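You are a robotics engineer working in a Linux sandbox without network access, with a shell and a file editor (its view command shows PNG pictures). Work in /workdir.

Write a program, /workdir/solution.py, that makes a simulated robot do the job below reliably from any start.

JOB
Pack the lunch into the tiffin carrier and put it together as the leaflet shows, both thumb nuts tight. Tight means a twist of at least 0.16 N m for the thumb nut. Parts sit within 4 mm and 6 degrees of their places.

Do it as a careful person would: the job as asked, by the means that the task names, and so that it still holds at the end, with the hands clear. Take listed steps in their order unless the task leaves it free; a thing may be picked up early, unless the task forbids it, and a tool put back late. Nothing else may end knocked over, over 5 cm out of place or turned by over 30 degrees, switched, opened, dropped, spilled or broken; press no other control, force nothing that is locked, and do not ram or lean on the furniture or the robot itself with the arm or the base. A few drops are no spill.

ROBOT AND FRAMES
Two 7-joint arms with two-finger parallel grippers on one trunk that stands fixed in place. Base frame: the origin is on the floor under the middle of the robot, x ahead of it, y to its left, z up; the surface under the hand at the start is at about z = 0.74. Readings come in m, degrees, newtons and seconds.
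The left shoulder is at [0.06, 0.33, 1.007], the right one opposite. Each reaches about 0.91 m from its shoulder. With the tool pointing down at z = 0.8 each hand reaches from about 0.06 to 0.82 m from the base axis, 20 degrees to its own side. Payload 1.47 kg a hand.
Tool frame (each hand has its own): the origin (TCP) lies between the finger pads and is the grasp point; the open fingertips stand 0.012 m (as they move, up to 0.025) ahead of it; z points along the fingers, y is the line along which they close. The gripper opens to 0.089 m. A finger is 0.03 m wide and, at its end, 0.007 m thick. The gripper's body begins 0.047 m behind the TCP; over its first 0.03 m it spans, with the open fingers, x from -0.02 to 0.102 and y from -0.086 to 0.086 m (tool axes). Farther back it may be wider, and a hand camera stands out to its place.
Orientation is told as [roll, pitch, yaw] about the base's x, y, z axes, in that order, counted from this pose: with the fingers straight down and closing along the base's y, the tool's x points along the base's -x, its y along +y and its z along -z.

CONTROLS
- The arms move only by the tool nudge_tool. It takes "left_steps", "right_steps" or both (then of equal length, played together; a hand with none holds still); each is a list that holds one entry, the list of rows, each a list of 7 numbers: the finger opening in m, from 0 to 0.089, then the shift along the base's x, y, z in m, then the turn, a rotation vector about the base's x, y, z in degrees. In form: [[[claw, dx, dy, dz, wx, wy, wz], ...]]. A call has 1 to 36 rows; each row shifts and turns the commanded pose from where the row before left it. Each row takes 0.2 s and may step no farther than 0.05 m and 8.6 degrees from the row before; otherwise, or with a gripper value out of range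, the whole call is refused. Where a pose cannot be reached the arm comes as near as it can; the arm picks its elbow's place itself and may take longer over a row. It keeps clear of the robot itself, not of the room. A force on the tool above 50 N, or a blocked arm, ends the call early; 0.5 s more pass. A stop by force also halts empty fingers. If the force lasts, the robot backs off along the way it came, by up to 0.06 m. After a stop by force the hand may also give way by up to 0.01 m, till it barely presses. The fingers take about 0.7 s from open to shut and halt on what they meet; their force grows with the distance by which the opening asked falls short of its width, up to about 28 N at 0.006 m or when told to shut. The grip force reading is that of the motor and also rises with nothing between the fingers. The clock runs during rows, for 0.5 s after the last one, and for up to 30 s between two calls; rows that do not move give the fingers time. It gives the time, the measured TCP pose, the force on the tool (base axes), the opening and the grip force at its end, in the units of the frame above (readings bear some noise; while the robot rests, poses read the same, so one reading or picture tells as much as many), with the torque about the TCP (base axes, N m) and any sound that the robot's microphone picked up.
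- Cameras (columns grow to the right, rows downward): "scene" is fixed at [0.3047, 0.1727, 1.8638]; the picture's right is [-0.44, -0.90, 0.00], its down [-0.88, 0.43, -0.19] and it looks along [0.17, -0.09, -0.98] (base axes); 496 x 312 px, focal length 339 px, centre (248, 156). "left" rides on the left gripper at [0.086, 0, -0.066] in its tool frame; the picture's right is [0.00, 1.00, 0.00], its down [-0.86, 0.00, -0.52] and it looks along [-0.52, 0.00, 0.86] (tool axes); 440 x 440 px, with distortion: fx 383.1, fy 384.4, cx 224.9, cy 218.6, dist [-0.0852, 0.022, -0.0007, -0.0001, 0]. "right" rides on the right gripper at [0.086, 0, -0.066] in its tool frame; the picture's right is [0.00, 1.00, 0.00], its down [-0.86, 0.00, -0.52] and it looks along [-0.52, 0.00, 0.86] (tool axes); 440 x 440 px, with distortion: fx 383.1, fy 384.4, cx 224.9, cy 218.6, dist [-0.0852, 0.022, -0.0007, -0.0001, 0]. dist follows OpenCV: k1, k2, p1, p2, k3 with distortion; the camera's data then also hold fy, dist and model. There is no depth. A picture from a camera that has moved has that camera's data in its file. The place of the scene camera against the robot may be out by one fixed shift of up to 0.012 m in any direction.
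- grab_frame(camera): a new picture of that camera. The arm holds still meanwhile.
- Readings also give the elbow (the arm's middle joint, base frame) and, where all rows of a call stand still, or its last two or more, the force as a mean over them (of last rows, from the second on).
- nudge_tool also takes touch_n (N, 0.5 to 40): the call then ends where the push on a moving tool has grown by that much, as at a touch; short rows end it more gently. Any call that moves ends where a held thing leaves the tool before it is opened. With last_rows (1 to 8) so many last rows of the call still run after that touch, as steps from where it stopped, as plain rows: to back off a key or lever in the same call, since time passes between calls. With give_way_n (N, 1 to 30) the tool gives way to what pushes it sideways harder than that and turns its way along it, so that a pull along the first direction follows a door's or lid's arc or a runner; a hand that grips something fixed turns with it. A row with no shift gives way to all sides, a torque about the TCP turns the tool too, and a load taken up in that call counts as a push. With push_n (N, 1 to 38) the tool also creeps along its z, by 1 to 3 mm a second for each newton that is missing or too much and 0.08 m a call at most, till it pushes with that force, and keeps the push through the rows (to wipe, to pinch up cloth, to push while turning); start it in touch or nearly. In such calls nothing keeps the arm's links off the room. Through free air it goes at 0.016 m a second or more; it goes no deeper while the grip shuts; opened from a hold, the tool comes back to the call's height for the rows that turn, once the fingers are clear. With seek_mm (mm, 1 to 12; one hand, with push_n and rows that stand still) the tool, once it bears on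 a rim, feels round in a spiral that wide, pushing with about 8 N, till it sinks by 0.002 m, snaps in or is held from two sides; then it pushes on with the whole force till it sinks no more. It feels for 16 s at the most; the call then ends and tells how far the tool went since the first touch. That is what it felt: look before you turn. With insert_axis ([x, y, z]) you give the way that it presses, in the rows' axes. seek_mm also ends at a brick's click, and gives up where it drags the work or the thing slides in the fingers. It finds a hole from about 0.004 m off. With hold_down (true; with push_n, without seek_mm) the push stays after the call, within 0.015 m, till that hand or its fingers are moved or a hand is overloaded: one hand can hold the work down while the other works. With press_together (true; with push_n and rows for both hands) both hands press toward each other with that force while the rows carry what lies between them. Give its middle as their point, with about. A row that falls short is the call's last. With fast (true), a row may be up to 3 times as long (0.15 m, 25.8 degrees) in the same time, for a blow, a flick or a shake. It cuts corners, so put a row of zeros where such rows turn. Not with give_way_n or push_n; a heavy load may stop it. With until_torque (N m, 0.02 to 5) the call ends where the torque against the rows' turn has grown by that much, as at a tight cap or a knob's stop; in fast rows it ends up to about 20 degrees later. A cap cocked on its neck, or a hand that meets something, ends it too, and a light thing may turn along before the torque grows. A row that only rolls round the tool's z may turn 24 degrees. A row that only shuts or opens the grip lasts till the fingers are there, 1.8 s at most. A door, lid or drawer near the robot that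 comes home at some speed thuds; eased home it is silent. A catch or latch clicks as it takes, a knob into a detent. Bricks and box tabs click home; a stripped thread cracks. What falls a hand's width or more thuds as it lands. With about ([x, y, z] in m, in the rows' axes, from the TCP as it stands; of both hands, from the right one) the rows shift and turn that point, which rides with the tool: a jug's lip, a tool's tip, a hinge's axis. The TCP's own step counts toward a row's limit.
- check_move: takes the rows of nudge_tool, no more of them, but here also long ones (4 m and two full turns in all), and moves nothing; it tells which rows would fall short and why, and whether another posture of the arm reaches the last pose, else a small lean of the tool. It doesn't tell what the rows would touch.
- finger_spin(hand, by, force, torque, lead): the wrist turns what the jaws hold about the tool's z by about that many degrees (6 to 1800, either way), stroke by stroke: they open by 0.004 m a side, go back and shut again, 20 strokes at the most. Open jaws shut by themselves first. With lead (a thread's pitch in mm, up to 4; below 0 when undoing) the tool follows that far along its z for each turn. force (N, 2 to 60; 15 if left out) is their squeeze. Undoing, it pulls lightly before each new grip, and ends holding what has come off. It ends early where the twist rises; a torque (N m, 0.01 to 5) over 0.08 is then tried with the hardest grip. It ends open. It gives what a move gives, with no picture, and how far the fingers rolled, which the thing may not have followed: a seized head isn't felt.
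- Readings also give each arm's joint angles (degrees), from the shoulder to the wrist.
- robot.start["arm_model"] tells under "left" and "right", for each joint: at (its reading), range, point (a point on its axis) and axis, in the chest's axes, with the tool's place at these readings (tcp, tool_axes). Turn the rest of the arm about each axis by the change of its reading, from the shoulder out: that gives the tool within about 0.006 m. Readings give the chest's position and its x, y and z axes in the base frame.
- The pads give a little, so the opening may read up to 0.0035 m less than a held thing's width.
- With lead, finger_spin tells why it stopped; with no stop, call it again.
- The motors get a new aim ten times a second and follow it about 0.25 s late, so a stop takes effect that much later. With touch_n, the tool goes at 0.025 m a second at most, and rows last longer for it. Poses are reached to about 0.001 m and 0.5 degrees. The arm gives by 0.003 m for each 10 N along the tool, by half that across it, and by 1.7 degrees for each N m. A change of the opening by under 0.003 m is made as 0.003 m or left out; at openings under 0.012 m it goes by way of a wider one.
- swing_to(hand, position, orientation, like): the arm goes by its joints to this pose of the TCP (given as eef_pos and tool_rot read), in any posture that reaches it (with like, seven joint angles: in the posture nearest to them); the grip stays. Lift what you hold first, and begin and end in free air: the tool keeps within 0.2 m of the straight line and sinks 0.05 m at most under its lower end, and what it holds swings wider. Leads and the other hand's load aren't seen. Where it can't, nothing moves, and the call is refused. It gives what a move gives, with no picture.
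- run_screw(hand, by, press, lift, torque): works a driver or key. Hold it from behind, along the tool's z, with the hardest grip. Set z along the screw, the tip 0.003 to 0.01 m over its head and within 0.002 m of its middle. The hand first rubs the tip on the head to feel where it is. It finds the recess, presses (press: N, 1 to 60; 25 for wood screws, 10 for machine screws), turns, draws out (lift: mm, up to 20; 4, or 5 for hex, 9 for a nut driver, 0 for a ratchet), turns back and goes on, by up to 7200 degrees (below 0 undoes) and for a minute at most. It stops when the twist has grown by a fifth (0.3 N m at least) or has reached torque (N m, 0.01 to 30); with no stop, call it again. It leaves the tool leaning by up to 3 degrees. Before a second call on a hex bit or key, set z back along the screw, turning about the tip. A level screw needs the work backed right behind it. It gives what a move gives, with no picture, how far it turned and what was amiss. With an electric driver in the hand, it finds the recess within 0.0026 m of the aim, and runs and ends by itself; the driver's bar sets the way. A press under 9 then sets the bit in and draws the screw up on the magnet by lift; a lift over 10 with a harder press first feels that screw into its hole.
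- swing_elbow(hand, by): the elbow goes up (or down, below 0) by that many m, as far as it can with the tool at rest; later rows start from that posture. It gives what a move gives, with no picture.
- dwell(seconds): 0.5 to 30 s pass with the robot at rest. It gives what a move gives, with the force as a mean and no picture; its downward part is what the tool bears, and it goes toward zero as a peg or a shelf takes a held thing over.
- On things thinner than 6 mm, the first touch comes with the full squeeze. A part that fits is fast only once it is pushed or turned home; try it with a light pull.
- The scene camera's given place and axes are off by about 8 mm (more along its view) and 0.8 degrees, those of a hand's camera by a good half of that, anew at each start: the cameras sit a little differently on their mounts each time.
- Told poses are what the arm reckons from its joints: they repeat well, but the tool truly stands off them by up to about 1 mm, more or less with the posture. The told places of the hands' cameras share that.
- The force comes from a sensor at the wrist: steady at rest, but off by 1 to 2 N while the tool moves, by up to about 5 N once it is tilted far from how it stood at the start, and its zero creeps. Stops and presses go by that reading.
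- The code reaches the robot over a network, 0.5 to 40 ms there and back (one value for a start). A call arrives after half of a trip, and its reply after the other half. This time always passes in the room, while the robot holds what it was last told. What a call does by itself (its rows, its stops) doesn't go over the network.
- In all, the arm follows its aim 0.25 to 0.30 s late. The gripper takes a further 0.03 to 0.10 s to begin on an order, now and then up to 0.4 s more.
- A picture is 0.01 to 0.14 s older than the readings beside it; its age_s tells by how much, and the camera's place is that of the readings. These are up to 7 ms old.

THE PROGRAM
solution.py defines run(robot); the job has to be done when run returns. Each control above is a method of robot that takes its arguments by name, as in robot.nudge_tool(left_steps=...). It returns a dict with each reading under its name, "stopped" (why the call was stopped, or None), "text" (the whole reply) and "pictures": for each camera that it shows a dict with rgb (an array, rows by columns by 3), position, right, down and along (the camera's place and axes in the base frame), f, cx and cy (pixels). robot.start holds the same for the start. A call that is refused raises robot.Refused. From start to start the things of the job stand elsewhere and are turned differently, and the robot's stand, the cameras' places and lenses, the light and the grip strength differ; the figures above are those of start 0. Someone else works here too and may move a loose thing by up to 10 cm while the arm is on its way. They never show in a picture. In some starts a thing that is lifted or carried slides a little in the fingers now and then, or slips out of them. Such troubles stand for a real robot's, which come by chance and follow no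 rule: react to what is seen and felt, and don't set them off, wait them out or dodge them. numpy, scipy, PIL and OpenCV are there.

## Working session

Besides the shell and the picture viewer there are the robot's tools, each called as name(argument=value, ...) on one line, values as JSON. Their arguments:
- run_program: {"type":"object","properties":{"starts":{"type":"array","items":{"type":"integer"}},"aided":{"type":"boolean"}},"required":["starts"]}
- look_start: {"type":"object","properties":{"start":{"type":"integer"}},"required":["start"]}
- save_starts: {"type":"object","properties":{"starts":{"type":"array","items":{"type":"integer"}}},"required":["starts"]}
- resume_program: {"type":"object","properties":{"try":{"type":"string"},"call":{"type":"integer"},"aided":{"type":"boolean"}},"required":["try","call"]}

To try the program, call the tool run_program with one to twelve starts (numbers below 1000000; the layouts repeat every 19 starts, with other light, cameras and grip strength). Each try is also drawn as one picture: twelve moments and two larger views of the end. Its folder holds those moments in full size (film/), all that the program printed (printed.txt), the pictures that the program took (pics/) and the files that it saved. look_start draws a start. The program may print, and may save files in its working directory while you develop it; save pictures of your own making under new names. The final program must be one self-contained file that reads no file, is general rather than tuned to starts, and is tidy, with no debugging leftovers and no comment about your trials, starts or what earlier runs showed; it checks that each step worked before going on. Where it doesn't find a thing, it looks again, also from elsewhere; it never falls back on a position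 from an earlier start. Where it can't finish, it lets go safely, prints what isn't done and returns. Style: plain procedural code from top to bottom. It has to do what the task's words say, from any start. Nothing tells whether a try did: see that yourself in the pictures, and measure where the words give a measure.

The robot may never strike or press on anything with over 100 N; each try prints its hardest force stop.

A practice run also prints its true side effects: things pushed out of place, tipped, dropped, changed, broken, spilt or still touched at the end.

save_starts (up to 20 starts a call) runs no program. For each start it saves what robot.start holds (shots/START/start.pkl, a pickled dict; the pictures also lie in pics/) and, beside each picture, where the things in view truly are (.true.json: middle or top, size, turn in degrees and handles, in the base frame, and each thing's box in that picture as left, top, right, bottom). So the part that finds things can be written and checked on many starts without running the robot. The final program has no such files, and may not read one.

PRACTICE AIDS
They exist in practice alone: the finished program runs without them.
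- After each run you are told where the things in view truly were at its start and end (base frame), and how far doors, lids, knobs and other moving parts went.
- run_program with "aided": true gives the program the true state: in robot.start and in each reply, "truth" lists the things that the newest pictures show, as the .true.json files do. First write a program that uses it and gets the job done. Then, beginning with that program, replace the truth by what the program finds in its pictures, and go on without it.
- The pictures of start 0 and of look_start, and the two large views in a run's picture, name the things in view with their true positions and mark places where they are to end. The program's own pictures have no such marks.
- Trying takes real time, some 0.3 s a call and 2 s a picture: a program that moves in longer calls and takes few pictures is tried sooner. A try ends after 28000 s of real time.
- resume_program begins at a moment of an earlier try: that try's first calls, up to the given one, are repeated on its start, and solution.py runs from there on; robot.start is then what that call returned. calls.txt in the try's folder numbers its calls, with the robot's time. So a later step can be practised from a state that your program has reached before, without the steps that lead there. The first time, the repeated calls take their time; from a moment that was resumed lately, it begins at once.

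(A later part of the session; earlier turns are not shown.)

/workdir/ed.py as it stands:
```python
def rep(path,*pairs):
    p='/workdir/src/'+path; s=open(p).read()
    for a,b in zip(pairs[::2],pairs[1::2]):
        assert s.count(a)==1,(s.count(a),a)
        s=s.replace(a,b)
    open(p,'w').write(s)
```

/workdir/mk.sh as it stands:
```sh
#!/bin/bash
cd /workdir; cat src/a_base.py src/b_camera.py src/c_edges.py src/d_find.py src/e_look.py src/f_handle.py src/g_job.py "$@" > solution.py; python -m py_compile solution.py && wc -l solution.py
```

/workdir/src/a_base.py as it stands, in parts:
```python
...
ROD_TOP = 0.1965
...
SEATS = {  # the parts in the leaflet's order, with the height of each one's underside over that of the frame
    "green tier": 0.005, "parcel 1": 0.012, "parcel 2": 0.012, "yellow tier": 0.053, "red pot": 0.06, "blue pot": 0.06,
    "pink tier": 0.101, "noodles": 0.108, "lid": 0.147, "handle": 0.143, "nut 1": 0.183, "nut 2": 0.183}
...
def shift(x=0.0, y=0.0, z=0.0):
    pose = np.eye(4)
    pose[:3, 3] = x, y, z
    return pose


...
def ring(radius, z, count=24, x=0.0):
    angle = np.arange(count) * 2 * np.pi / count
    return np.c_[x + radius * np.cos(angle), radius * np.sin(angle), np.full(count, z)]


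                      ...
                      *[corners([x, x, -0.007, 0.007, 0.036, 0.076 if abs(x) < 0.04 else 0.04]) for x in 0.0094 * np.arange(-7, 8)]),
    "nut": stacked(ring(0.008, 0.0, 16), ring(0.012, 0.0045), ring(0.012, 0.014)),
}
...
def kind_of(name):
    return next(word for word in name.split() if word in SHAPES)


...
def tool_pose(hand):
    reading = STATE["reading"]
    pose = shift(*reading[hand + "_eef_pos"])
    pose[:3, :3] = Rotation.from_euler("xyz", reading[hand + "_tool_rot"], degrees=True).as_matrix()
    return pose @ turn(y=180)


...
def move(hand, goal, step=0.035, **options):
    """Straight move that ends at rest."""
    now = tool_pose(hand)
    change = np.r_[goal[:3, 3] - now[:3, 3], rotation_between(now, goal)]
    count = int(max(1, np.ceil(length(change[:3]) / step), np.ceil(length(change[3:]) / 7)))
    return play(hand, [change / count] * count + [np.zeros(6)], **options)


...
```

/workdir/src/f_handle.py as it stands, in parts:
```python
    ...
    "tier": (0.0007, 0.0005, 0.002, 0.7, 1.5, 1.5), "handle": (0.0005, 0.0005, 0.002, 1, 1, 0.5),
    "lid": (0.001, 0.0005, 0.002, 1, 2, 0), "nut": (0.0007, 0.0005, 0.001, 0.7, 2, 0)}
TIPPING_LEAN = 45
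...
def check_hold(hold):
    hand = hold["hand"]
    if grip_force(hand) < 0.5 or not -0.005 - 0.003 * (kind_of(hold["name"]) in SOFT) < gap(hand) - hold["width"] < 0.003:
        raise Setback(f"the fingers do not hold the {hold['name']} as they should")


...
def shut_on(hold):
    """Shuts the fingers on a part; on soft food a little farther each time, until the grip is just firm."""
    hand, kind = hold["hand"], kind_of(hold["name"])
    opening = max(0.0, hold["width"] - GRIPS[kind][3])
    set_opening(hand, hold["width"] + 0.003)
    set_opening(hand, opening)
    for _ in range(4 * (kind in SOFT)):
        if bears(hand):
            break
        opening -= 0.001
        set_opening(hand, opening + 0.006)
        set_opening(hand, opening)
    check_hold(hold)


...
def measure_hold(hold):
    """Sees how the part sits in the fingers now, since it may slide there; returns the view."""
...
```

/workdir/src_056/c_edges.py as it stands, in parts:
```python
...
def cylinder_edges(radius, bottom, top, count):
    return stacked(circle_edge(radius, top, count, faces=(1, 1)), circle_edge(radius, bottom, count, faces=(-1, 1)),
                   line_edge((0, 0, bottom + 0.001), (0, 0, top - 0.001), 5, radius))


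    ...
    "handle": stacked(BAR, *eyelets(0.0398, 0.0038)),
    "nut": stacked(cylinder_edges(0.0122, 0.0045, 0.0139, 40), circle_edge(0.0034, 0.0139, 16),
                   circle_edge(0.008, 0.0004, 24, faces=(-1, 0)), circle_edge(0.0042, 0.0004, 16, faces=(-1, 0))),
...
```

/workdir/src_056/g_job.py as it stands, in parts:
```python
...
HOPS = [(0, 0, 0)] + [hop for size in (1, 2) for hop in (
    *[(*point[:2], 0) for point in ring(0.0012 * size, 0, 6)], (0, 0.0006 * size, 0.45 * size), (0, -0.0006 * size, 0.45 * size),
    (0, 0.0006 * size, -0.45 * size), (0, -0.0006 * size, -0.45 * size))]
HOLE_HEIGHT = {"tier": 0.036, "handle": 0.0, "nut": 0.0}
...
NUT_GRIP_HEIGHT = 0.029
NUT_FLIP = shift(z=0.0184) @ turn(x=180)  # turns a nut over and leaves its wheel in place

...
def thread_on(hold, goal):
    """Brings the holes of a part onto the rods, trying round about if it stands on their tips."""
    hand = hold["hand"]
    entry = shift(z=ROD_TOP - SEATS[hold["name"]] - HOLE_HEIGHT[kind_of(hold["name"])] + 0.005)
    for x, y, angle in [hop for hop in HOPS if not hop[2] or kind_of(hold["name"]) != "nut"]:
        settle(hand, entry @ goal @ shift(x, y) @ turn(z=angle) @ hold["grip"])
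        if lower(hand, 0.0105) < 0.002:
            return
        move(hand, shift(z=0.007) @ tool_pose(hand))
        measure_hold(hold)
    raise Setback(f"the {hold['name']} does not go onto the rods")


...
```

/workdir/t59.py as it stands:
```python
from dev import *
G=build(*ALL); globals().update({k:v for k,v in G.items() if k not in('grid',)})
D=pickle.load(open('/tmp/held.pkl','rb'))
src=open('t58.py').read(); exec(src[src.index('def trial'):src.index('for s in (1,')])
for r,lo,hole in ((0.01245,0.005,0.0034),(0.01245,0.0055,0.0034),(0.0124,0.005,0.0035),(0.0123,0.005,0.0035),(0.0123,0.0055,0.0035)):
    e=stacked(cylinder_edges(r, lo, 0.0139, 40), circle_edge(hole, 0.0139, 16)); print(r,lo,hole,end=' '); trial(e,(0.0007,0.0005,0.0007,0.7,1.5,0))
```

```bash
cd /workdir; sed -i 's/^for r,lo,hole in .*/for r,lo,hole in ((0.0122,0.004,0.0034),(0.0123,0.004,0.0035),(0.0123,0.0042,0.0035),(0.0122,0.0037,0.0035),(0.0121,0.0037,0.0035),(0.0122,0.004,0.0036)):/' t59.py; python t59.py
```

```text
46
0.0122 0.004 0.0034 [-0.2   0.1  -0.07 -0.73  0.93 -0.35  0.1  -0.21 -0.67  0.93] [0.38 0.41 0.52 0.35 0.04 0.71 0.44 0.83 0.31 0.04]
0.0123 0.004 0.0035 [-0.41  0.1  -0.33 -1.06  0.94 -0.81  0.1  -0.69 -0.84  0.95] [0.37 0.41 0.51 0.34 0.04 0.7  0.43 0.83 0.31 0.03]
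0.0123 0.0042 0.0035 [-0.07  0.1  -0.07 -1.21  0.94 -0.15  0.1  -0.15 -1.24  0.95] [0.36 0.41 0.51 0.35 0.04 0.69 0.43 0.82 0.32 0.03]
0.0122 0.0037 0.0035 [-0.73  0.1  -0.49 -0.48  0.94 -1.35  0.1  -1.03 -0.09  0.95] [0.38 0.42 0.5  0.34 0.04 0.7  0.44 0.82 0.3  0.04]
0.0121 0.0037 0.0035 [-0.54  0.1  -0.25 -0.17  0.94 -0.9   0.1  -0.57  0.07  0.94] [0.39 0.42 0.52 0.32 0.04 0.69 0.44 0.81 0.29 0.04]
0.0122 0.004 0.0036 [-0.25  0.09 -0.14 -0.78  0.94 -0.43  0.1  -0.3  -0.71  0.94] [0.39 0.42 0.53 0.32 0.04 0.68 0.43 0.81 0.29 0.04]
```

```bash
cd /workdir; cat > /tmp/e.py <<'E'
import sys; sys.path.insert(0,'/workdir')
from ed import rep
rep('c_edges.py','cylinder_edges(0.0122, 0.0045, 0.0139, 40)','cylinder_edges(0.0122, 0.0041, 0.0139, 40)')
rep('a_base.py','ring(0.012, 0.0045)','ring(0.012, 0.0041)')
rep('f_handle.py','"nut": (0.0007, 0.0005, 0.001, 0.7, 2, 0)','"nut": (0.0007, 0.0005, 0.0006, 0.7, 1.5, 0)')
rep('g_job.py','NUT_FLIP = shift(z=0.0184)','NUT_FLIP = shift(z=0.018)',
'''    hand = hold["hand"]
    entry = shift(z=ROD_TOP - SEATS[hold["name"]] - HOLE_HEIGHT[kind_of(hold["name"])] + 0.005)
    for x, y, angle in [hop for hop in HOPS if not hop[2] or kind_of(hold["name"]) != "nut"]:''',
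'''    hand, kind = hold["hand"], kind_of(hold["name"])
    entry = shift(z=ROD_TOP - SEATS[hold["name"]] - HOLE_HEIGHT[kind] + 0.005)
    for x, y, angle in [hop for hop in HOPS if not hop[2] or kind != "nut"]:''',
'''        move(hand, shift(z=0.007) @ tool_pose(hand))
        measure_hold(hold)
''','''        move(hand, shift(z=0.007) @ tool_pose(hand))
        if kind != "nut":
            measure_hold(hold)
''')
E
python /tmp/e.py; time timeout 500 python t_reg.py 2>&1 | tail -30 | cut -c1-150; ./mk.sh src/z_debug.py
```

```text
029_start9 61 parcel 2 True [ 1.4 -0.  -0.7] y5 t19/0 m0.93
032_start54 55 parcel 1 True [-1.3  1.  -5. ] y1 t0/18 m0.83
032_start54 82 parcel 2 False [-1.  -0.2  0. ] y0 t0/0 m0.64
032_start55 71 parcel 2 True [ 0.8 -0.5 -1.1] y-2 t14/0 m0.94
032_start56 147 noodles True [2.  2.7 0. ] y-0 t0/0 m0.91
047_start60 78 parcel 2 True [ 3.1 -0.6 -0.9] y0 t88/93 m0.74
047_start60 84 parcel 2 False [-0.2 -9.8 -9. ] y0 t22/93 m0.29
047_start62 84 parcel 2 True [-1.2 -3.1  0.2] y0 t73/90 m0.71
047_start62 269 parcel 2 True [-0.9 -0.3 -4.9] y0 t86/90 m0.79
047_start62 277 parcel 2 True [-0.7  0.5 -4.6] y0 t87/90 m0.78
047_start62 314 parcel 2 True [-0.5 -0.2 -3.2] y0 t87/90 m0.76
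047_start62 338 parcel 2 True [-2.2 -0.9 -2.8] y0 t92/90 m0.78
047_start65 50 parcel 1 True [-0.8  0.1  2.4] y-0 t3/19 m0.98
047_start69 287 nut 2 True [-4.4 -0.3 -0. ] y0 t90/90 m0.88
047_start69 323 nut 2 True [-4.7 -1.2 -0.2] y0 t90/90 m0.83
049_start73 55 parcel 1 True [-1.2  1.2 -5. ] y2 t0/18 m0.85
049_start79 44 parcel 1 True [-1.7 -0.4 -5. ] y1 t0/11 m0.82
056_start73 75 parcel 1 True [-1.1  0.7 -5. ] y1 t0/18 m0.80
056_start84 50 parcel 1 True [-1.7 -0.3 -3. ] y0 t4/19 m1.00
056_start84 168 noodles True [ 0.9 -0.1  0. ] y-4 t0/0 m0.81
056_start85 61 parcel 2 True [ 0.5  0.2 -2.1] y6 t20/0 m0.92
056_start94 206 noodles True [-1.4 -0.6  0. ] y-4 t0/0 m0.94
frame 62 xy [0.6 1.3] yaw [0.1 0.5] m [0.53 0.57 0.66]
tier 216 xy [0.5 1.2] yaw [0.3 0.5] m [0.71 0.78 0.91]
parcel 222 xy [0.7 1.7] yaw [0.3 1.5] m [0.29 0.76 0.92]
pot 185 xy [0.5 1.2] yaw [0. 0.] m [0.69 0.76 0.94]
noodles 92 xy [0.8 1.9] yaw [1.5 3.5] m [0.63 0.8  0.9 ]
lid 60 xy [0.4 1. ] yaw [0. 0.] m [0.99 1.   1.  ]
handle 75 xy [0.5 1.1] yaw [0.1 0.4] m [0.07 0.83 0.95]
nut 186 xy [0.5 1.4] yaw [0. 0.] m [0.71 0.79 0.91]
2169 solution.py
real	5m24.412s
user	6m15.210s
sys	0m21.557s
```

run_program(starts=[100,101,102,103,104,105,106,107,108,109,110,111], aided=false)

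```text
start 100: the program ran to its end; ended at 1995 s after 1448 calls; force stops 0; side effects: none; picture: runs/061_start100/film.png
truly, at the start (base frame, m): tiffin frame middle [0.573, 0.078, 0.838], turned -5.0 degrees; green tier middle [0.498, 0.458, 0.776], turned -6.0 degrees; yellow tier middle [0.485, 0.275, 0.776], turned 177.0 degrees; pink tier middle [0.681, 0.326, 0.776], turned 176.0 degrees; sticky rice parcel middle [0.472, -0.199, 0.764], turned 168.0 degrees; dressing pot middle [0.393, -0.315, 0.755], turned -138.0 degrees; sticky rice parcel middle [0.636, -0.04, 0.761], turned -138.0 degrees; peanut pot middle [0.461, -0.41, 0.755], turned -53.0 degrees; noodle salad helping middle [0.586, -0.13, 0.765], turned 11.0 degrees; tiffin lid middle [0.588, -0.275, 0.764], turned 91.0 degrees; carrying handle middle [0.691, -0.173, 0.788], turned 91.0 degrees; thumb nut middle [0.771, -0.142, 0.747], turned 62.0 degrees; thumb nut middle [0.747, -0.029, 0.747], turned 176.0 degrees; lunch board middle [0.566, -0.205, 0.745], turned -89.0 degrees; tier board middle [0.617, 0.368, 0.745], turned -95.0 degrees
truly, at the end (base frame, m): tiffin frame middle [0.498, 0.053, 0.838], turned -74.0 degrees; green tier middle [0.498, 0.052, 0.771], turned -74.0 degrees; yellow tier middle [0.499, 0.054, 0.819], turned 106.0 degrees; pink tier middle [0.499, 0.053, 0.867], turned 106.0 degrees; tiffin lid middle [0.5, 0.052, 0.901], turned 136.0 degrees; carrying handle middle [0.498, 0.054, 0.921], turned 106.0 degrees; thumb nut middle [0.477, 0.127, 0.93], turned -179.0 degrees; tier board middle [0.617, 0.369, 0.745], turned -95.0 degrees
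1443 The carrier is packed and both nuts are tight.

start 101: the program ran to its end; ended at 1968 s after 1378 calls; force stops 0; side effects: none; picture: runs/061_start101/film.png
truly, at the start (base frame, m): tiffin frame middle [0.673, 0.101, 0.838], turned -78.0 degrees; green tier middle [0.558, 0.462, 0.776], turned 179.0 degrees; yellow tier middle [0.554, 0.308, 0.776], turned 179.0 degrees; pink tier middle [0.761, 0.47, 0.776], turned 154.0 degrees; sticky rice parcel middle [0.543, -0.412, 0.754], turned -5.0 degrees; dressing pot middle [0.694, -0.131, 0.765], turned 109.0 degrees; sticky rice parcel middle [0.466, 0.094, 0.754], turned 152.0 degrees; peanut pot middle [0.63, -0.385, 0.755], turned -99.0 degrees; noodle salad helping middle [0.62, -0.115, 0.765], turned 90.0 degrees; tiffin lid middle [0.66, -0.28, 0.764], turned 90.0 degrees; carrying handle middle [0.765, -0.18, 0.788], turned 90.0 degrees; thumb nut middle [0.458, -0.148, 0.747], turned -156.0 degrees; thumb nut middle [0.477, -0.349, 0.752], turned 88.0 degrees; lunch board middle [0.64, -0.21, 0.745], turned -90.0 degrees
truly, at the end (base frame, m): tiffin frame middle [0.54, 0.038, 0.838], turned -80.0 degrees; green tier middle [0.54, 0.038, 0.771], turned 99.0 degrees; yellow tier middle [0.541, 0.038, 0.819], turned 100.0 degrees; pink tier middle [0.542, 0.038, 0.867], turned -81.0 degrees; tiffin lid middle [0.542, 0.039, 0.901], turned 129.0 degrees; carrying handle middle [0.541, 0.038, 0.921], turned 100.0 degrees; thumb nut middle [0.528, 0.114, 0.93], turned 68.0 degrees; tier board middle [0.636, 0.383, 0.745], turned -91.0 degrees
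1373 The carrier is packed and both nuts are tight.

start 102: the program ran to its end; ended at 1910 s after 1348 calls; force stops 0; side effects: none; picture: runs/061_start102/film.png
truly, at the start (base frame, m): tiffin frame middle [0.504, 0.11, 0.838], turned -88.0 degrees; green tier middle [0.351, 0.474, 0.776], turned 180.0 degrees; yellow tier middle [0.355, 0.298, 0.776], turned 166.0 degrees; pink tier middle [0.531, 0.395, 0.776], turned 90.0 degrees; sticky rice parcel middle [0.391, 0.026, 0.754], turned 115.0 degrees; dressing pot middle [0.497, -0.037, 0.765], turned 150.0 degrees; sticky rice parcel middle [0.617, -0.087, 0.754], turned 176.0 degrees; peanut pot middle [0.618, -0.217, 0.755], turned -71.0 degrees; noodle salad helping middle [0.42, -0.065, 0.765], turned 90.0 degrees; tiffin lid middle [0.46, -0.23, 0.764], turned 90.0 degrees; carrying handle middle [0.565, -0.13, 0.788], turned 90.0 degrees; thumb nut middle [0.634, 0.225, 0.747], turned 141.0 degrees; thumb nut middle [0.324, -0.336, 0.747], turned 106.0 degrees; lunch board middle [0.44, -0.16, 0.745], turned -90.0 degrees; tier board middle [0.431, 0.396, 0.745], turned -90.0 degrees
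truly, at the end (base frame, m): tiffin frame middle [0.335, 0.153, 0.838], turned -60.0 degrees; green tier middle [0.334, 0.152, 0.771], turned 119.0 degrees; yellow tier middle [0.335, 0.152, 0.819], turned 120.0 degrees; pink tier middle [0.335, 0.153, 0.867], turned -61.0 degrees; tiffin lid middle [0.336, 0.152, 0.901], turned 134.0 degrees; carrying handle middle [0.335, 0.152, 0.921], turned 120.0 degrees; thumb nut middle [0.297, 0.22, 0.93], turned 142.0 degrees; thumb nut middle [0.373, 0.086, 0.93], turned 81.0 degrees; tier board middle [0.431, 0.396, 0.745], turned -90.0 degrees
1343 The carrier is packed and both nuts are tight.

start 103: the program ran to its end; ended at 2124 s after 1526 calls; force stops 0; side effects: none; picture: runs/061_start103/film.png
truly, at the start (base frame, m): tiffin frame middle [0.545, 0.155, 0.838], turned 16.0 degrees; green tier middle [0.422, 0.504, 0.776], turned -171.0 degrees; yellow tier middle [0.49, 0.331, 0.776], turned 10.0 degrees; pink tier middle [0.615, 0.534, 0.776], turned -168.0 degrees; sticky rice parcel middle [0.313, 0.129, 0.754], turned 21.0 degrees; dressing pot middle [0.404, -0.048, 0.765], turned -19.0 degrees; sticky rice parcel middle [0.322, -0.182, 0.759], turned 5.0 degrees; peanut pot middle [0.313, -0.032, 0.755], turned -179.0 degrees; noodle salad helping middle [0.501, 0.005, 0.765], turned 175.0 degrees; tiffin lid middle [0.51, -0.18, 0.764], turned 90.0 degrees; carrying handle middle [0.615, -0.08, 0.788], turned 90.0 degrees; thumb nut middle [0.349, 0.197, 0.747], turned -176.0 degrees; thumb nut middle [0.357, -0.286, 0.747], turned 29.0 degrees; lunch board middle [0.49, -0.11, 0.745], turned -90.0 degrees; tier board middle [0.513, 0.439, 0.745], turned -81.0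 degrees
truly, at the end (base frame, m): tiffin frame middle [0.46, 0.145, 0.838], turned 123.0 degrees; green tier middle [0.459, 0.144, 0.771], turned 123.0 degrees; yellow tier middle [0.46, 0.146, 0.819], turned -57.0 degrees; pink tier middle [0.459, 0.146, 0.867], turned 123.0 degrees; tiffin lid middle [0.459, 0.147, 0.901], turned 123.0 degrees; carrying handle middle [0.459, 0.145, 0.921], turned 123.0 degrees; thumb nut middle [0.418, 0.21, 0.93], turned 18.0 degrees; tier board middle [0.513, 0.439, 0.745], turned -81.0 degrees
1521 The carrier is packed and both nuts are tight.

start 104: the program ran to its end; ended at 2026 s after 1432 calls; force stops 0; side effects: none; picture: runs/061_start104/film.png
truly, at the start (base frame, m): tiffin frame middle [0.647, 0.009, 0.838], turned 156.0 degrees; green tier middle [0.508, 0.359, 0.776], turned -167.0 degrees; yellow tier middle [0.544, 0.209, 0.776], turned -167.0 degrees; pink tier middle [0.735, 0.397, 0.776], turned -64.0 degrees; sticky rice parcel middle [0.443, -0.172, 0.764], turned -135.0 degrees; dressing pot middle [0.429, -0.305, 0.762], turned -118.0 degrees; sticky rice parcel middle [0.457, -0.398, 0.764], turned 94.0 degrees; peanut pot middle [0.44, -0.084, 0.755], turned -108.0 degrees; noodle salad helping middle [0.57, -0.185, 0.765], turned -61.0 degrees; tiffin lid middle [0.61, -0.33, 0.764], turned 90.0 degrees; carrying handle middle [0.715, -0.23, 0.788], turned 90.0 degrees; thumb nut middle [0.502, -0.257, 0.757], turned 180.0 degrees; thumb nut middle [0.464, -0.456, 0.747], turned 37.0 degrees; lunch board middle [0.59, -0.26, 0.745], turned -90.0 degrees
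truly, at the end (base frame, m): tiffin frame middle [0.528, 0.017, 0.838], turned 94.0 degrees; green tier middle [0.528, 0.016, 0.771], turned 94.0 degrees; yellow tier middle [0.528, 0.018, 0.819], turned 94.0 degrees; pink tier middle [0.529, 0.017, 0.867], turned -86.0 degrees; tiffin lid middle [0.529, 0.016, 0.901], turned 124.0 degrees; carrying handle middle [0.528, 0.017, 0.921], turned 94.0 degrees; thumb nut middle [0.522, 0.094, 0.93], turned -180.0 degrees
697 Setback: the pink tier slipped out of the fingers.
1427 The carrier is packed and both nuts are tight.

start 105: the program ran to its end; ended at 1985 s after 1334 calls; force stops 0; side effects: none; picture: runs/061_start105/film.png
truly, at the start (base frame, m): tiffin frame middle [0.546, 0.118, 0.838], turned -79.0 degrees; green tier middle [0.467, 0.492, 0.776], turned 178.0 degrees; yellow tier middle [0.461, 0.338, 0.776], turned 178.0 degrees; pink tier middle [0.666, 0.463, 0.776], turned -121.0 degrees; sticky rice parcel middle [0.699, 0.056, 0.754], turned -20.0 degrees; dressing pot middle [0.373, -0.278, 0.761], turned 165.0 degrees; sticky rice parcel middle [0.421, 0.122, 0.754], turned -39.0 degrees; peanut pot middle [0.454, -0.062, 0.765], turned 73.0 degrees; noodle salad helping middle [0.522, -0.084, 0.765], turned 90.0 degrees; tiffin lid middle [0.56, -0.23, 0.764], turned 90.0 degrees; carrying handle middle [0.665, -0.13, 0.788], turned 90.0 degrees; thumb nut middle [0.371, -0.012, 0.747], turned -179.0 degrees; thumb nut middle [0.439, 0.044, 0.747], turned 165.0 degrees; lunch board middle [0.54, -0.16, 0.745], turned -90.0 degrees; tier board middle [0.544, 0.411, 0.745], turned -92.0 degrees
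truly, at the end (base frame, m): tiffin frame middle [0.559, 0.082, 0.838], turned -63.0 degrees; green tier middle [0.56, 0.083, 0.771], turned 117.0 degrees; yellow tier middle [0.559, 0.082, 0.819], turned 117.0 degrees; pink tier middle [0.559, 0.082, 0.867], turned 117.0 degrees; tiffin lid middle [0.558, 0.082, 0.901], turned 102.0 degrees; carrying handle middle [0.56, 0.082, 0.921], turned 117.0 degrees; thumb nut middle [0.525, 0.151, 0.93], turned -77.0 degrees; tier board middle [0.544, 0.411, 0.745], turned -92.0 degrees
494 Setback: the red pot slipped out of the fingers.
1329 The carrier is packed and both nuts are tight.

start 106: the program ran to its end; ended at 1948 s after 1400 calls; force stops 0; side effects: none; picture: runs/061_start106/film.png
truly, at the start (base frame, m): tiffin frame middle [0.662, 0.07, 0.838], turned 7.0 degrees; green tier middle [0.491, 0.379, 0.776], turned 78.0 degrees; yellow tier middle [0.448, 0.122, 0.771], turned -95.0 degrees; pink tier middle [0.753, 0.38, 0.776], turned 64.0 degrees; sticky rice parcel middle [0.426, -0.067, 0.754], turned -126.0 degrees; dressing pot middle [0.496, -0.122, 0.765], turned 166.0 degrees; sticky rice parcel middle [0.464, -0.401, 0.764], turned 94.0 degrees; peanut pot middle [0.423, -0.308, 0.76], turned -177.0 degrees; noodle salad helping middle [0.601, -0.204, 0.765], turned -25.0 degrees; tiffin lid middle [0.6, -0.339, 0.764], turned 178.0 degrees; carrying handle middle [0.715, -0.23, 0.788], turned 90.0 degrees; thumb nut middle [0.793, -0.192, 0.747], turned -6.0 degrees; thumb nut middle [0.416, -0.216, 0.747], turned 147.0 degrees; tier board middle [0.596, 0.327, 0.745], turned -89.0 degrees; lunch board middle [0.59, -0.26, 0.745], turned -90.0 degrees
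truly, at the end (base frame, m): tiffin frame middle [0.561, 0.003, 0.838], turned 88.0 degrees; green tier middle [0.56, 0.002, 0.771], turned 88.0 degrees; yellow tier middle [0.561, 0.003, 0.819], turned -92.0 degrees; pink tier middle [0.562, 0.003, 0.867], turned -92.0 degrees; tiffin lid middle [0.561, 0.004, 0.901], turned -153.0 degrees; carrying handle middle [0.561, 0.003, 0.921], turned 89.0 degrees; thumb nut middle [0.559, -0.074, 0.93], turned -2.0 degrees; thumb nut middle [0.564, 0.08, 0.93], turned 134.0 degrees; tier board middle [0.596, 0.327, 0.745], turned -89.0 degrees
1395 The carrier is packed and both nuts are tight.

start 107: the program ran to its end; ended at 325 s after 286 calls; force stops 3, the hardest at 124 N; side effects: none; picture: runs/061_start107/film.png
truly, at the start (base frame, m): tiffin frame middle [0.625, 0.17, 0.838], turned -90.0 degrees; green tier middle [0.504, 0.528, 0.776], turned 179.0 degrees; yellow tier middle [0.448, 0.25, 0.771], turned -91.0 degrees; pink tier middle [0.682, 0.446, 0.776], turned 89.0 degrees; sticky rice parcel middle [0.42, -0.143, 0.76], turned 94.0 degrees; dressing pot middle [0.485, -0.052, 0.765], turned 104.0 degrees; sticky rice parcel middle [0.519, 0.096, 0.754], turned -81.0 degrees; peanut pot middle [0.407, -0.235, 0.755], turned -101.0 degrees; noodle salad helping middle [0.57, -0.015, 0.765], turned 90.0 degrees; tiffin lid middle [0.593, -0.2, 0.764], turned 73.0 degrees; carrying handle middle [0.715, -0.08, 0.788], turned 90.0 degrees; thumb nut middle [0.728, 0.235, 0.747], turned 124.0 degrees; thumb nut middle [0.727, 0.076, 0.747], turned -152.0 degrees; lunch board middle [0.59, -0.11, 0.745], turned -90.0 degrees; tier board middle [0.582, 0.449, 0.745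], turned -91.0 degrees
truly, at the end (base frame, m): tiffin frame middle [0.625, 0.17, 0.838], turned -90.0 degrees; green tier middle [0.504, 0.528, 0.776], turned 179.0 degrees; yellow tier middle [0.448, 0.25, 0.771], turned -91.0 degrees; pink tier middle [0.682, 0.446, 0.776], turned 89.0 degrees; sticky rice parcel middle [0.519, 0.096, 0.754], turned -81.0 degrees; peanut pot middle [0.407, -0.235, 0.755], turned -101.0 degrees; noodle salad helping middle [0.57, -0.015, 0.765], turned 90.0 degrees; tiffin lid middle [0.593, -0.2, 0.764], turned 73.0 degrees; carrying handle middle [0.715, -0.08, 0.788], turned 90.0 degrees; thumb nut middle [0.728, 0.235, 0.747], turned 124.0 degrees; thumb nut middle [0.727, 0.076, 0.747], turned -152.0 degrees; tier board middle [0.582, 0.449, 0.745], turned -91.0 degrees
46 Setback: the right arm did not arrive: None.
91 Setback: the right arm did not arrive: None.
136 Setback: the right arm did not arrive: None.
181 Setback: the right arm did not arrive: stopped (right hand): the force
186 Setback: the right arm did not arrive: None.
231 Setback: the right arm did not arrive: stopped (right hand): the force
236 Setback: the right arm did not arrive: None.
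281 Setback: the right arm did not arrive: stopped (right hand): the force
281 Not done (gave up after 8 attempts): green tier, parcel 1, parcel 2, yellow tier, red pot, blue pot, pink tier
286 The hands are not parked: the right arm did not arrive: None.

start 108: the program ran to its end; ended at 1884 s after 1283 calls; force stops 0; side effects: none; picture: runs/061_start108/film.png
truly, at the start (base frame, m): tiffin frame middle [0.639, 0.05, 0.838], turned -176.0 degrees; green tier middle [0.541, 0.409, 0.776], turned 4.0 degrees; yellow tier middle [0.567, 0.231, 0.776], turned -180.0 degrees; pink tier middle [0.761, 0.254, 0.776], turned 72.0 degrees; sticky rice parcel middle [0.466, -0.137, 0.76], turned -57.0 degrees; dressing pot middle [0.665, -0.071, 0.755], turned 48.0 degrees; sticky rice parcel middle [0.703, -0.174, 0.764], turned -70.0 degrees; peanut pot middle [0.524, -0.397, 0.765], turned 0.0 degrees; noodle salad helping middle [0.62, -0.165, 0.765], turned 90.0 degrees; tiffin lid middle [0.66, -0.33, 0.764], turned 90.0 degrees; carrying handle middle [0.765, -0.23, 0.788], turned 90.0 degrees; thumb nut middle [0.603, -0.442, 0.747], turned 121.0 degrees; thumb nut middle [0.759, 0.12, 0.747], turned -180.0 degrees; tier board middle [0.647, 0.308, 0.745], turned -90.0 degrees; lunch board middle [0.64, -0.26, 0.745], turned -90.0 degrees
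truly, at the end (base frame, m): tiffin frame middle [0.559, 0.015, 0.838], turned -85.0 degrees; green tier middle [0.558, 0.014, 0.771], turned -85.0 degrees; yellow tier middle [0.559, 0.015, 0.819], turned 95.0 degrees; pink tier middle [0.559, 0.016, 0.867], turned -85.0 degrees; tiffin lid middle [0.56, 0.016, 0.901], turned 125.0 degrees; carrying handle middle [0.559, 0.015, 0.921], turned 95.0 degrees; thumb nut middle [0.566, -0.061, 0.93], turned 148.0 degrees; thumb nut middle [0.552, 0.092, 0.93], turned 151.0 degrees
1278 The carrier is packed and both nuts are tight.

start 109: the program ran to its end; ended at 1973 s after 1365 calls; force stops 0; side effects: none; picture: runs/061_start109/film.png
truly, at the start (base frame, m): tiffin frame middle [0.563, 0.007, 0.838], turned -91.0 degrees; green tier middle [0.467, 0.409, 0.776], turned -80.0 degrees; yellow tier middle [0.489, 0.206, 0.776], turned -88.0 degrees; pink tier middle [0.688, 0.375, 0.776], turned 147.0 degrees; sticky rice parcel middle [0.697, -0.097, 0.754], turned -107.0 degrees; dressing pot middle [0.378, -0.274, 0.765], turned 178.0 degrees; sticky rice parcel middle [0.422, -0.211, 0.764], turned 91.0 degrees; peanut pot middle [0.403, -0.389, 0.765], turned -151.0 degrees; noodle salad helping middle [0.529, -0.156, 0.765], turned -107.0 degrees; tiffin lid middle [0.542, -0.294, 0.764], turned -91.0 degrees; carrying handle middle [0.652, -0.236, 0.788], turned 87.0 degrees; thumb nut middle [0.717, -0.185, 0.747], turned -43.0 degrees; thumb nut middle [0.434, -0.049, 0.747], turned 110.0 degrees; lunch board middle [0.525, -0.261, 0.745], turned -93.0 degrees; tier board middle [0.55, 0.3, 0.745], turned -90.0 degrees
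truly, at the end (base frame, m): tiffin frame middle [0.561, 0.009, 0.838], turned -92.0 degrees; green tier middle [0.56, 0.008, 0.771], turned -92.0 degrees; yellow tier middle [0.561, 0.009, 0.819], turned -92.0 degrees; pink tier middle [0.56, 0.009, 0.867], turned 88.0 degrees; tiffin lid middle [0.56, 0.009, 0.901], turned -65.0 degrees; carrying handle middle [0.56, 0.01, 0.921], turned 88.0 degrees; thumb nut middle [0.563, 0.086, 0.93], turned -73.0 degrees; tier board middle [0.55, 0.3, 0.745], turned -90.0 degrees
791 Setback: the lid slipped out of the fingers.
1360 The carrier is packed and both nuts are tight.

start 110: the program ran to its end; ended at 1984 s after 1361 calls; force stops 0; side effects: none; picture: runs/061_start110/film.png
truly, at the start (base frame, m): tiffin frame middle [0.502, 0.142, 0.838], turned 86.0 degrees; green tier middle [0.32, 0.508, 0.776], turned -157.0 degrees; yellow tier middle [0.308, 0.134, 0.766], turned 91.0 degrees; pink tier middle [0.638, 0.45, 0.774], turned 48.0 degrees; sticky rice parcel middle [0.339, -0.288, 0.764], turned 107.0 degrees; dressing pot middle [0.258, -0.023, 0.755], turned 9.0 degrees; sticky rice parcel middle [0.62, -0.094, 0.754], turned 175.0 degrees; peanut pot middle [0.262, -0.237, 0.755], turned -93.0 degrees; noodle salad helping middle [0.416, -0.109, 0.765], turned -89.0 degrees; tiffin lid middle [0.46, -0.23, 0.764], turned 90.0 degrees; carrying handle middle [0.565, -0.13, 0.788], turned 90.0 degrees; thumb nut middle [0.544, 0.272, 0.757], turned -55.0 degrees; thumb nut middle [0.441, 0.014, 0.747], turned 36.0 degrees; lunch board middle [0.44, -0.16, 0.745], turned -90.0 degrees; tier board middle [0.45, 0.4, 0.745], turned -90.0 degrees; tiffin leaflet middle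 [0.782, 0.081, 0.873], turned -93.0 degrees
truly, at the end (base frame, m): tiffin frame middle [0.481, 0.13, 0.838], turned 122.0 degrees; green tier middle [0.481, 0.128, 0.771], turned 122.0 degrees; yellow tier middle [0.481, 0.129, 0.819], turned 121.0 degrees; pink tier middle [0.481, 0.13, 0.867], turned -58.0 degrees; tiffin lid middle [0.481, 0.131, 0.901], turned 106.0 degrees; carrying handle middle [0.481, 0.13, 0.921], turned 121.0 degrees; thumb nut middle [0.44, 0.195, 0.93], turned -104.0 degrees; thumb nut middle [0.522, 0.064, 0.93], turned 89.0 degrees; tier board middle [0.45, 0.4, 0.745], turned -90.0 degrees
1356 The carrier is packed and both nuts are tight.

start 111: the program ran to its end; ended at 3021 s after 2154 calls; force stops 0; side effects: none; picture: runs/061_start111/film.png
truly, at the start (base frame, m): tiffin frame middle [0.618, 0.043, 0.838], turned -94.0 degrees; green tier middle [0.518, 0.406, 0.776], turned 178.0 degrees; yellow tier middle [0.539, 0.265, 0.776], turned 177.0 degrees; pink tier middle [0.767, 0.376, 0.776], turned 35.0 degrees; sticky rice parcel middle [0.424, -0.364, 0.759], turned -166.0 degrees; dressing pot middle [0.433, -0.286, 0.761], turned 7.0 degrees; sticky rice parcel middle [0.49, 0.092, 0.754], turned -47.0 degrees; peanut pot middle [0.424, -0.118, 0.755], turned -114.0 degrees; noodle salad helping middle [0.58, -0.163, 0.765], turned 89.0 degrees; tiffin lid middle [0.618, -0.328, 0.764], turned 89.0 degrees; carrying handle middle [0.724, -0.23, 0.788], turned 89.0 degrees; thumb nut middle [0.421, -0.22, 0.747], turned 24.0 degrees; thumb nut middle [0.668, -0.141, 0.757], turned 68.0 degrees; lunch board middle [0.599, -0.258, 0.745], turned -91.0 degrees; tier board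 middle [0.623, 0.338, 0.745], turned -93.0 degrees
truly, at the end (base frame, m): tiffin frame middle [0.641, 0.042, 0.838], turned -95.0 degrees; green tier middle [0.641, 0.041, 0.771], turned -95.0 degrees; yellow tier middle [0.539, 0.265, 0.776], turned 177.0 degrees; pink tier middle [0.767, 0.376, 0.776], turned 35.0 degrees; sticky rice parcel middle [0.496, -0.158, 0.764], turned -159.0 degrees; dressing pot middle [0.433, -0.286, 0.761], turned 7.0 degrees; noodle salad helping middle [0.58, -0.163, 0.765], turned 89.0 degrees; tiffin lid middle [0.618, -0.328, 0.764], turned 89.0 degrees; carrying handle middle [0.724, -0.23, 0.788], turned 89.0 degrees; thumb nut middle [0.421, -0.22, 0.747], turned 24.0 degrees; thumb nut middle [0.668, -0.141, 0.757], turned 68.0 degrees
81 Setback: the left camera could not be measured.
162 Setback: the left camera could not be measured.
243 Setback: the left camera could not be measured.
324 Setback: the left camera could not be measured.
519 Setback: the green tier does not sit at its place.
1176 Setback: the parcel 1 could not be taken in a useful way.
1684 Setback: the parcel 1 could not be taken in a useful way.
1794 Setback: the carrier is not where it was.
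1888 Setback: the carrier is not where it was.
1960 Setback: the carrier is not where it was.
2023 Setback: the carrier is not where it was.
2086 Setback: the carrier is not where it was.
2149 Setback: the carrier is not where it was.
2149 Not done (gave up after 8 attempts): parcel 1, parcel 2, yellow tier, red pot, blue pot, pink tier, noodles, l
```

```bash
cd /workdir; head -40 runs/061_start107/dbg.txt | cut -c1-220; sed -n 1,8p runs/061_start107/calls.txt;  sed -n 40,52p runs/061_start107/calls.txt; cat src/e_look.py
```

```text
   2    2s == explore()
  46   59s ** Setback: the right arm did not arrive: None.
  91  107s ** Setback: the right arm did not arrive: None.
 136  160s ** Setback: the right arm did not arrive: None.
 181  210s   stop swing_to stopped (right hand): the force on the tool passed its limit at 124 N (the readings are from after the stop); the commanded pose is now the measured o
 181  210s ** Setback: the right arm did not arrive: stopped (right hand): the force on the tool passed its limit at 124 N (the readings are from after the stop); the commanded pose is now the measured one.
 186  215s ** Setback: the right arm did not arrive: None.
 231  266s   stop swing_to stopped (right hand): the force on the tool passed its limit at 73 N (the readings are from after the stop); the commanded pose is now the measured on
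 231  266s ** Setback: the right arm did not arrive: stopped (right hand): the force on the tool passed its limit at 73 N (the readings are from after the stop); the commanded pose is now the measured one.
 236  272s ** Setback: the right arm did not arrive: None.
 281  319s   stop swing_to stopped (right hand): the force on the tool passed its limit at 60 N (the readings are from after the stop); the commanded pose is now the measured on
 281  319s ** Setback: the right arm did not arrive: stopped (right hand): the force on the tool passed its limit at 60 N (the readings are from after the stop); the commanded pose is now the measured one.
 281  319s ** Not done (gave up after 8 attempts): green tier, parcel 1, parcel 2, yellow tier, red pot, blue pot, pink tier, noodles, lid, handle, nut 1, nut 2, tightening the nuts
 286  325s ** The hands are not parked: the right arm did not arrive: None.
 286  325s == end 418 s real, 35 s cpu
1 1.0 s nudge_tool
2 1.9 s nudge_tool
3 5.8 s swing_to
4 7.7 s swing_to
5 11.4 s swing_to
6 13.4 s swing_to
7 15.0 s nudge_tool
8 15.0 s grab_frame
40 46.7 s swing_to
41 48.2 s nudge_tool
42 48.3 s grab_frame
43 50.2 s swing_to
44 51.8 s nudge_tool
45 51.8 s grab_frame
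46 59.2 s swing_to
47 61.0 s nudge_tool
48 62.0 s nudge_tool
49 62.9 s nudge_tool
50 63.9 s nudge_tool
51 64.9 s swing_to
52 65.7 s nudge_tool


# ---------------------------------------------------------------- looking round

SURVEY = {  # places of the camera over the table: x, y, heading, lean
    "left": ((0.55, 0.5, 19, 10), (0.55, 0.31, -2, 10), (0.55, 0.12, -23, 10), (0.72, 0.12, -18, 26), (0.72, 0.31, -2, 26), (0.72, 0.5, 14, 26)),
    "right": ((0.58, 0.02, 34, 5), (0.58, -0.15, 19, 5), (0.52, -0.24, 90, 5), (0.56, -0.3, 3, 10),
              (0.72, -0.3, 3, 26), (0.72, -0.13, 17, 26), (0.72, 0.04, 29, 26))}
SEARCH_ORDER = ("green tier", "pink tier", "yellow tier", "lid", "frame", "handle", "noodles",
                "parcel 1", "parcel 2", "blue pot", "red pot", "nut 1", "nut 2")


def pictures_from(hand, poses):
    views = []
    for pose in poses:
        travel(hand, pose)
        views.append(take_picture(hand))
    return views


def survey():
    """Pictures of the whole table, from a little elsewhere each time."""
    offset = 0.015 * ((STATE["surveys"] + 1) % 3 - 1)
    STATE["surveys"] += 1
    return [view for hand in HANDS for view in pictures_from(
        hand, [tool((x + offset, y + offset, 1.17), heading, lean) @ shift(*-CAMERA) for x, y, heading, lean in SURVEY[hand]])]


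def calibrate(hand, views):
    """Measures how a hand's camera sits, on a tier or the lid that stands level and handy."""
    grid, options = ground_grid(*TABLE_AREA), []
    for name in ("green tier", "yellow tier", "pink tier", "lid"):
        for x, y, likeness in likely_spots(name, views, grid, TABLE + 0.005)[:3]:
            inner, outer = (ground_height(np.array([[x, y, 0]]), margin)[0] for margin in (-0.02, 0.075))
            awkward = abs(length(SHOULDER[hand][:2] - (x, y)) - 0.48) + 0.3 * (inner != outer) + (SIDE[hand] * y < 0)
            if likeness > (0.55 if name == "lid" else 0.85):
                options.append((awkward - 2 * min(likeness, 0.9), name, x, y, inner))
    for _, name, *spot in sorted(options)[:3]:
        pose, edges = shift(*spot), EDGES["lid"] if name == "lid" else RIM
        poses = view_poses(hand, apply(pose, edges[:, :3].mean(axis=0)), 8, (0.18, 0.36), (-10, 5, 20, 35, 45))
        close = pictures_from(hand, poses)
        showing = [view for view in views if len(visible_edges(view, pose, edges)[0]) > 0.7 * len(edges)]
        if fit_mount(hand, close + showing, pose, edges) > 0.55:
            return
        STATE["mount"][hand] = np.zeros(8)
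    raise Setback(f"the {hand} camera could not be measured")


def look_closer(name, views):
    """Takes near views of the spots that look most like a part, and of the carrier; tells whether it was found at one."""
    spots = [spot for spot in likely_spots(name, views, ground_grid(*TABLE_AREA), TABLE + 0.005) if vacant(spot, name)][:3]
    for x, y, _ in spots + [PLACES["frame"][:3, 3] for _ in range(bool(STATE["packed"]))]:
        hand, spot = HANDS[int(y < 0.05)], footing(name, x, y)
        try:
            if locate(name, pictures_from(hand, view_poses(hand, spot + 0.02 * UP, 3)), area_round(spot, 0.08), spot[2]):
                return True
        except Setback as setback:
            print(f"No near view: {setback}.")
    return False


def find_loose_parts(views):
    """Finds afresh all that is not packed; a part may also have dropped onto the carrier."""
    loose = [name for name in SEARCH_ORDER if name not in STATE["packed"] and (name != "frame" or not STATE["packed"])]
    last_seen = {name: PLACES.pop(name) for name in loose if name in PLACES}
    for name in loose:
        if not locate(name, views, TABLE_AREA) and STATE["packed"]:
            centre = PLACES["frame"][:3, 3]
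            locate(name, views, area_round(centre, 0.09), footing(name, *centre[:2])[2])
    for name in loose:
        if name not in PLACES and not look_closer(name, views) and name in last_seen:
            PLACES[name] = last_seen[name]


def explore():
    views = survey()
    for hand in HANDS:
        balance_colours(hand, [view for view in views if view["hand"] == hand])
    map_table(views)
    for x, y, _ in likely_spots("frame", views, ground_grid(*TABLE_AREA), TABLE + 0.005)[:1]:
        STATE["fixtures"] = stacked(STATE["fixtures"], *[ring(ROD_OFFSET, z, 24, x) + (0, y, TABLE) for z in np.linspace(0, ROD_TOP, 12)])
    for hand in HANDS:
        if not STATE["mount"][hand].any():
            calibrate(hand, [view for view in views if view["hand"] == hand])
    views = [aimed(view) for view in views]
    map_table(views)
    find_loose_parts(views)
    missing = [name for name in SEARCH_ORDER if name not in PLACES]
    if missing:
        raise Setback("not found: " + ", ".join(missing))


def look_at(hand, name):
    """Finds a loose part from close by; returns the views."""
    centre = middle(name, PLACES[name])
    views = pictures_from(hand, view_poses(hand, centre, 3 if name == "frame" else 2))
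    if not locate(name, views, area_round(centre, 0.14), footing(name, *centre[:2])[2]):
        showing = prepared(name, views, centre)
        pose = fit_part(name, showing, PLACES[name], FREE)
        if match(name, showing, pose) < 0.5:
            raise Setback(f"the {name} is not where it was")
        PLACES[name] = pose
    return views


def place_carrier(pose):
    PLACES["frame"] = pose
    PLACES.update({name: pose @ seat for name, seat in STATE["packed"].items()})


def find_carrier(views, area):
    """Finds the carrier where it was, else in an area by its uppermost part; if that is covered, the rods have to do."""
    def fitted(start):
        for edges, doubt in ((edges_of("frame", start), 0.0), (carrier_edges((), 0.155), 0.16)):
            pose = fit_edges(views, start, edges, LEVEL, (12, 8, 6, 4, 3, 2.5))
            yield edge_score(views, pose, edges, 2.0) - doubt, pose @ turn(z=180 * (pose[:3, 0] @ PLACES["frame"][:3, 0] < 0))
    fits, level = list(fitted(PLACES["frame"])), PLACES["frame"][2, 3]
    if fits[0][0] < 0.8:
        mark = "handle" if "handle" in STATE["packed"] else top_part()
        for x, y, _ in likely_spots(mark, views, ground_grid(*area), level + SEATS.get(mark, 0.005))[:2]:
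            fits += fitted(best_heading("frame", views, np.array([x, y, table_height(np.array([[x, y, 0]]))[0]])))
    score, pose = max(fits, key=lambda fit: fit[0])
    if score > 0.54:
        place_carrier(pose)
    return score > 0.54


def measure_carrier(hand):
    """Measures where the rods stand, as this hand sees them; returns the views."""
    for _ in range(3):
        before = PLACES["frame"][:3, 3]
        views = pictures_from(hand, view_poses(hand, before + 0.15 * UP, 3, (0.23,), (-10, 0, 10)))
        if not find_carrier(views, area_round(before, 0.15)):
            break
        if length(PLACES["frame"][:3, 3] - before) < 0.03:
            place_carrier(fit_edges(views, PLACES["frame"], carrier_edges((), 0.11), LEVEL / 3, (3, 2.5, 2)))
            return views
    raise Setback("the carrier is not where it was")
```

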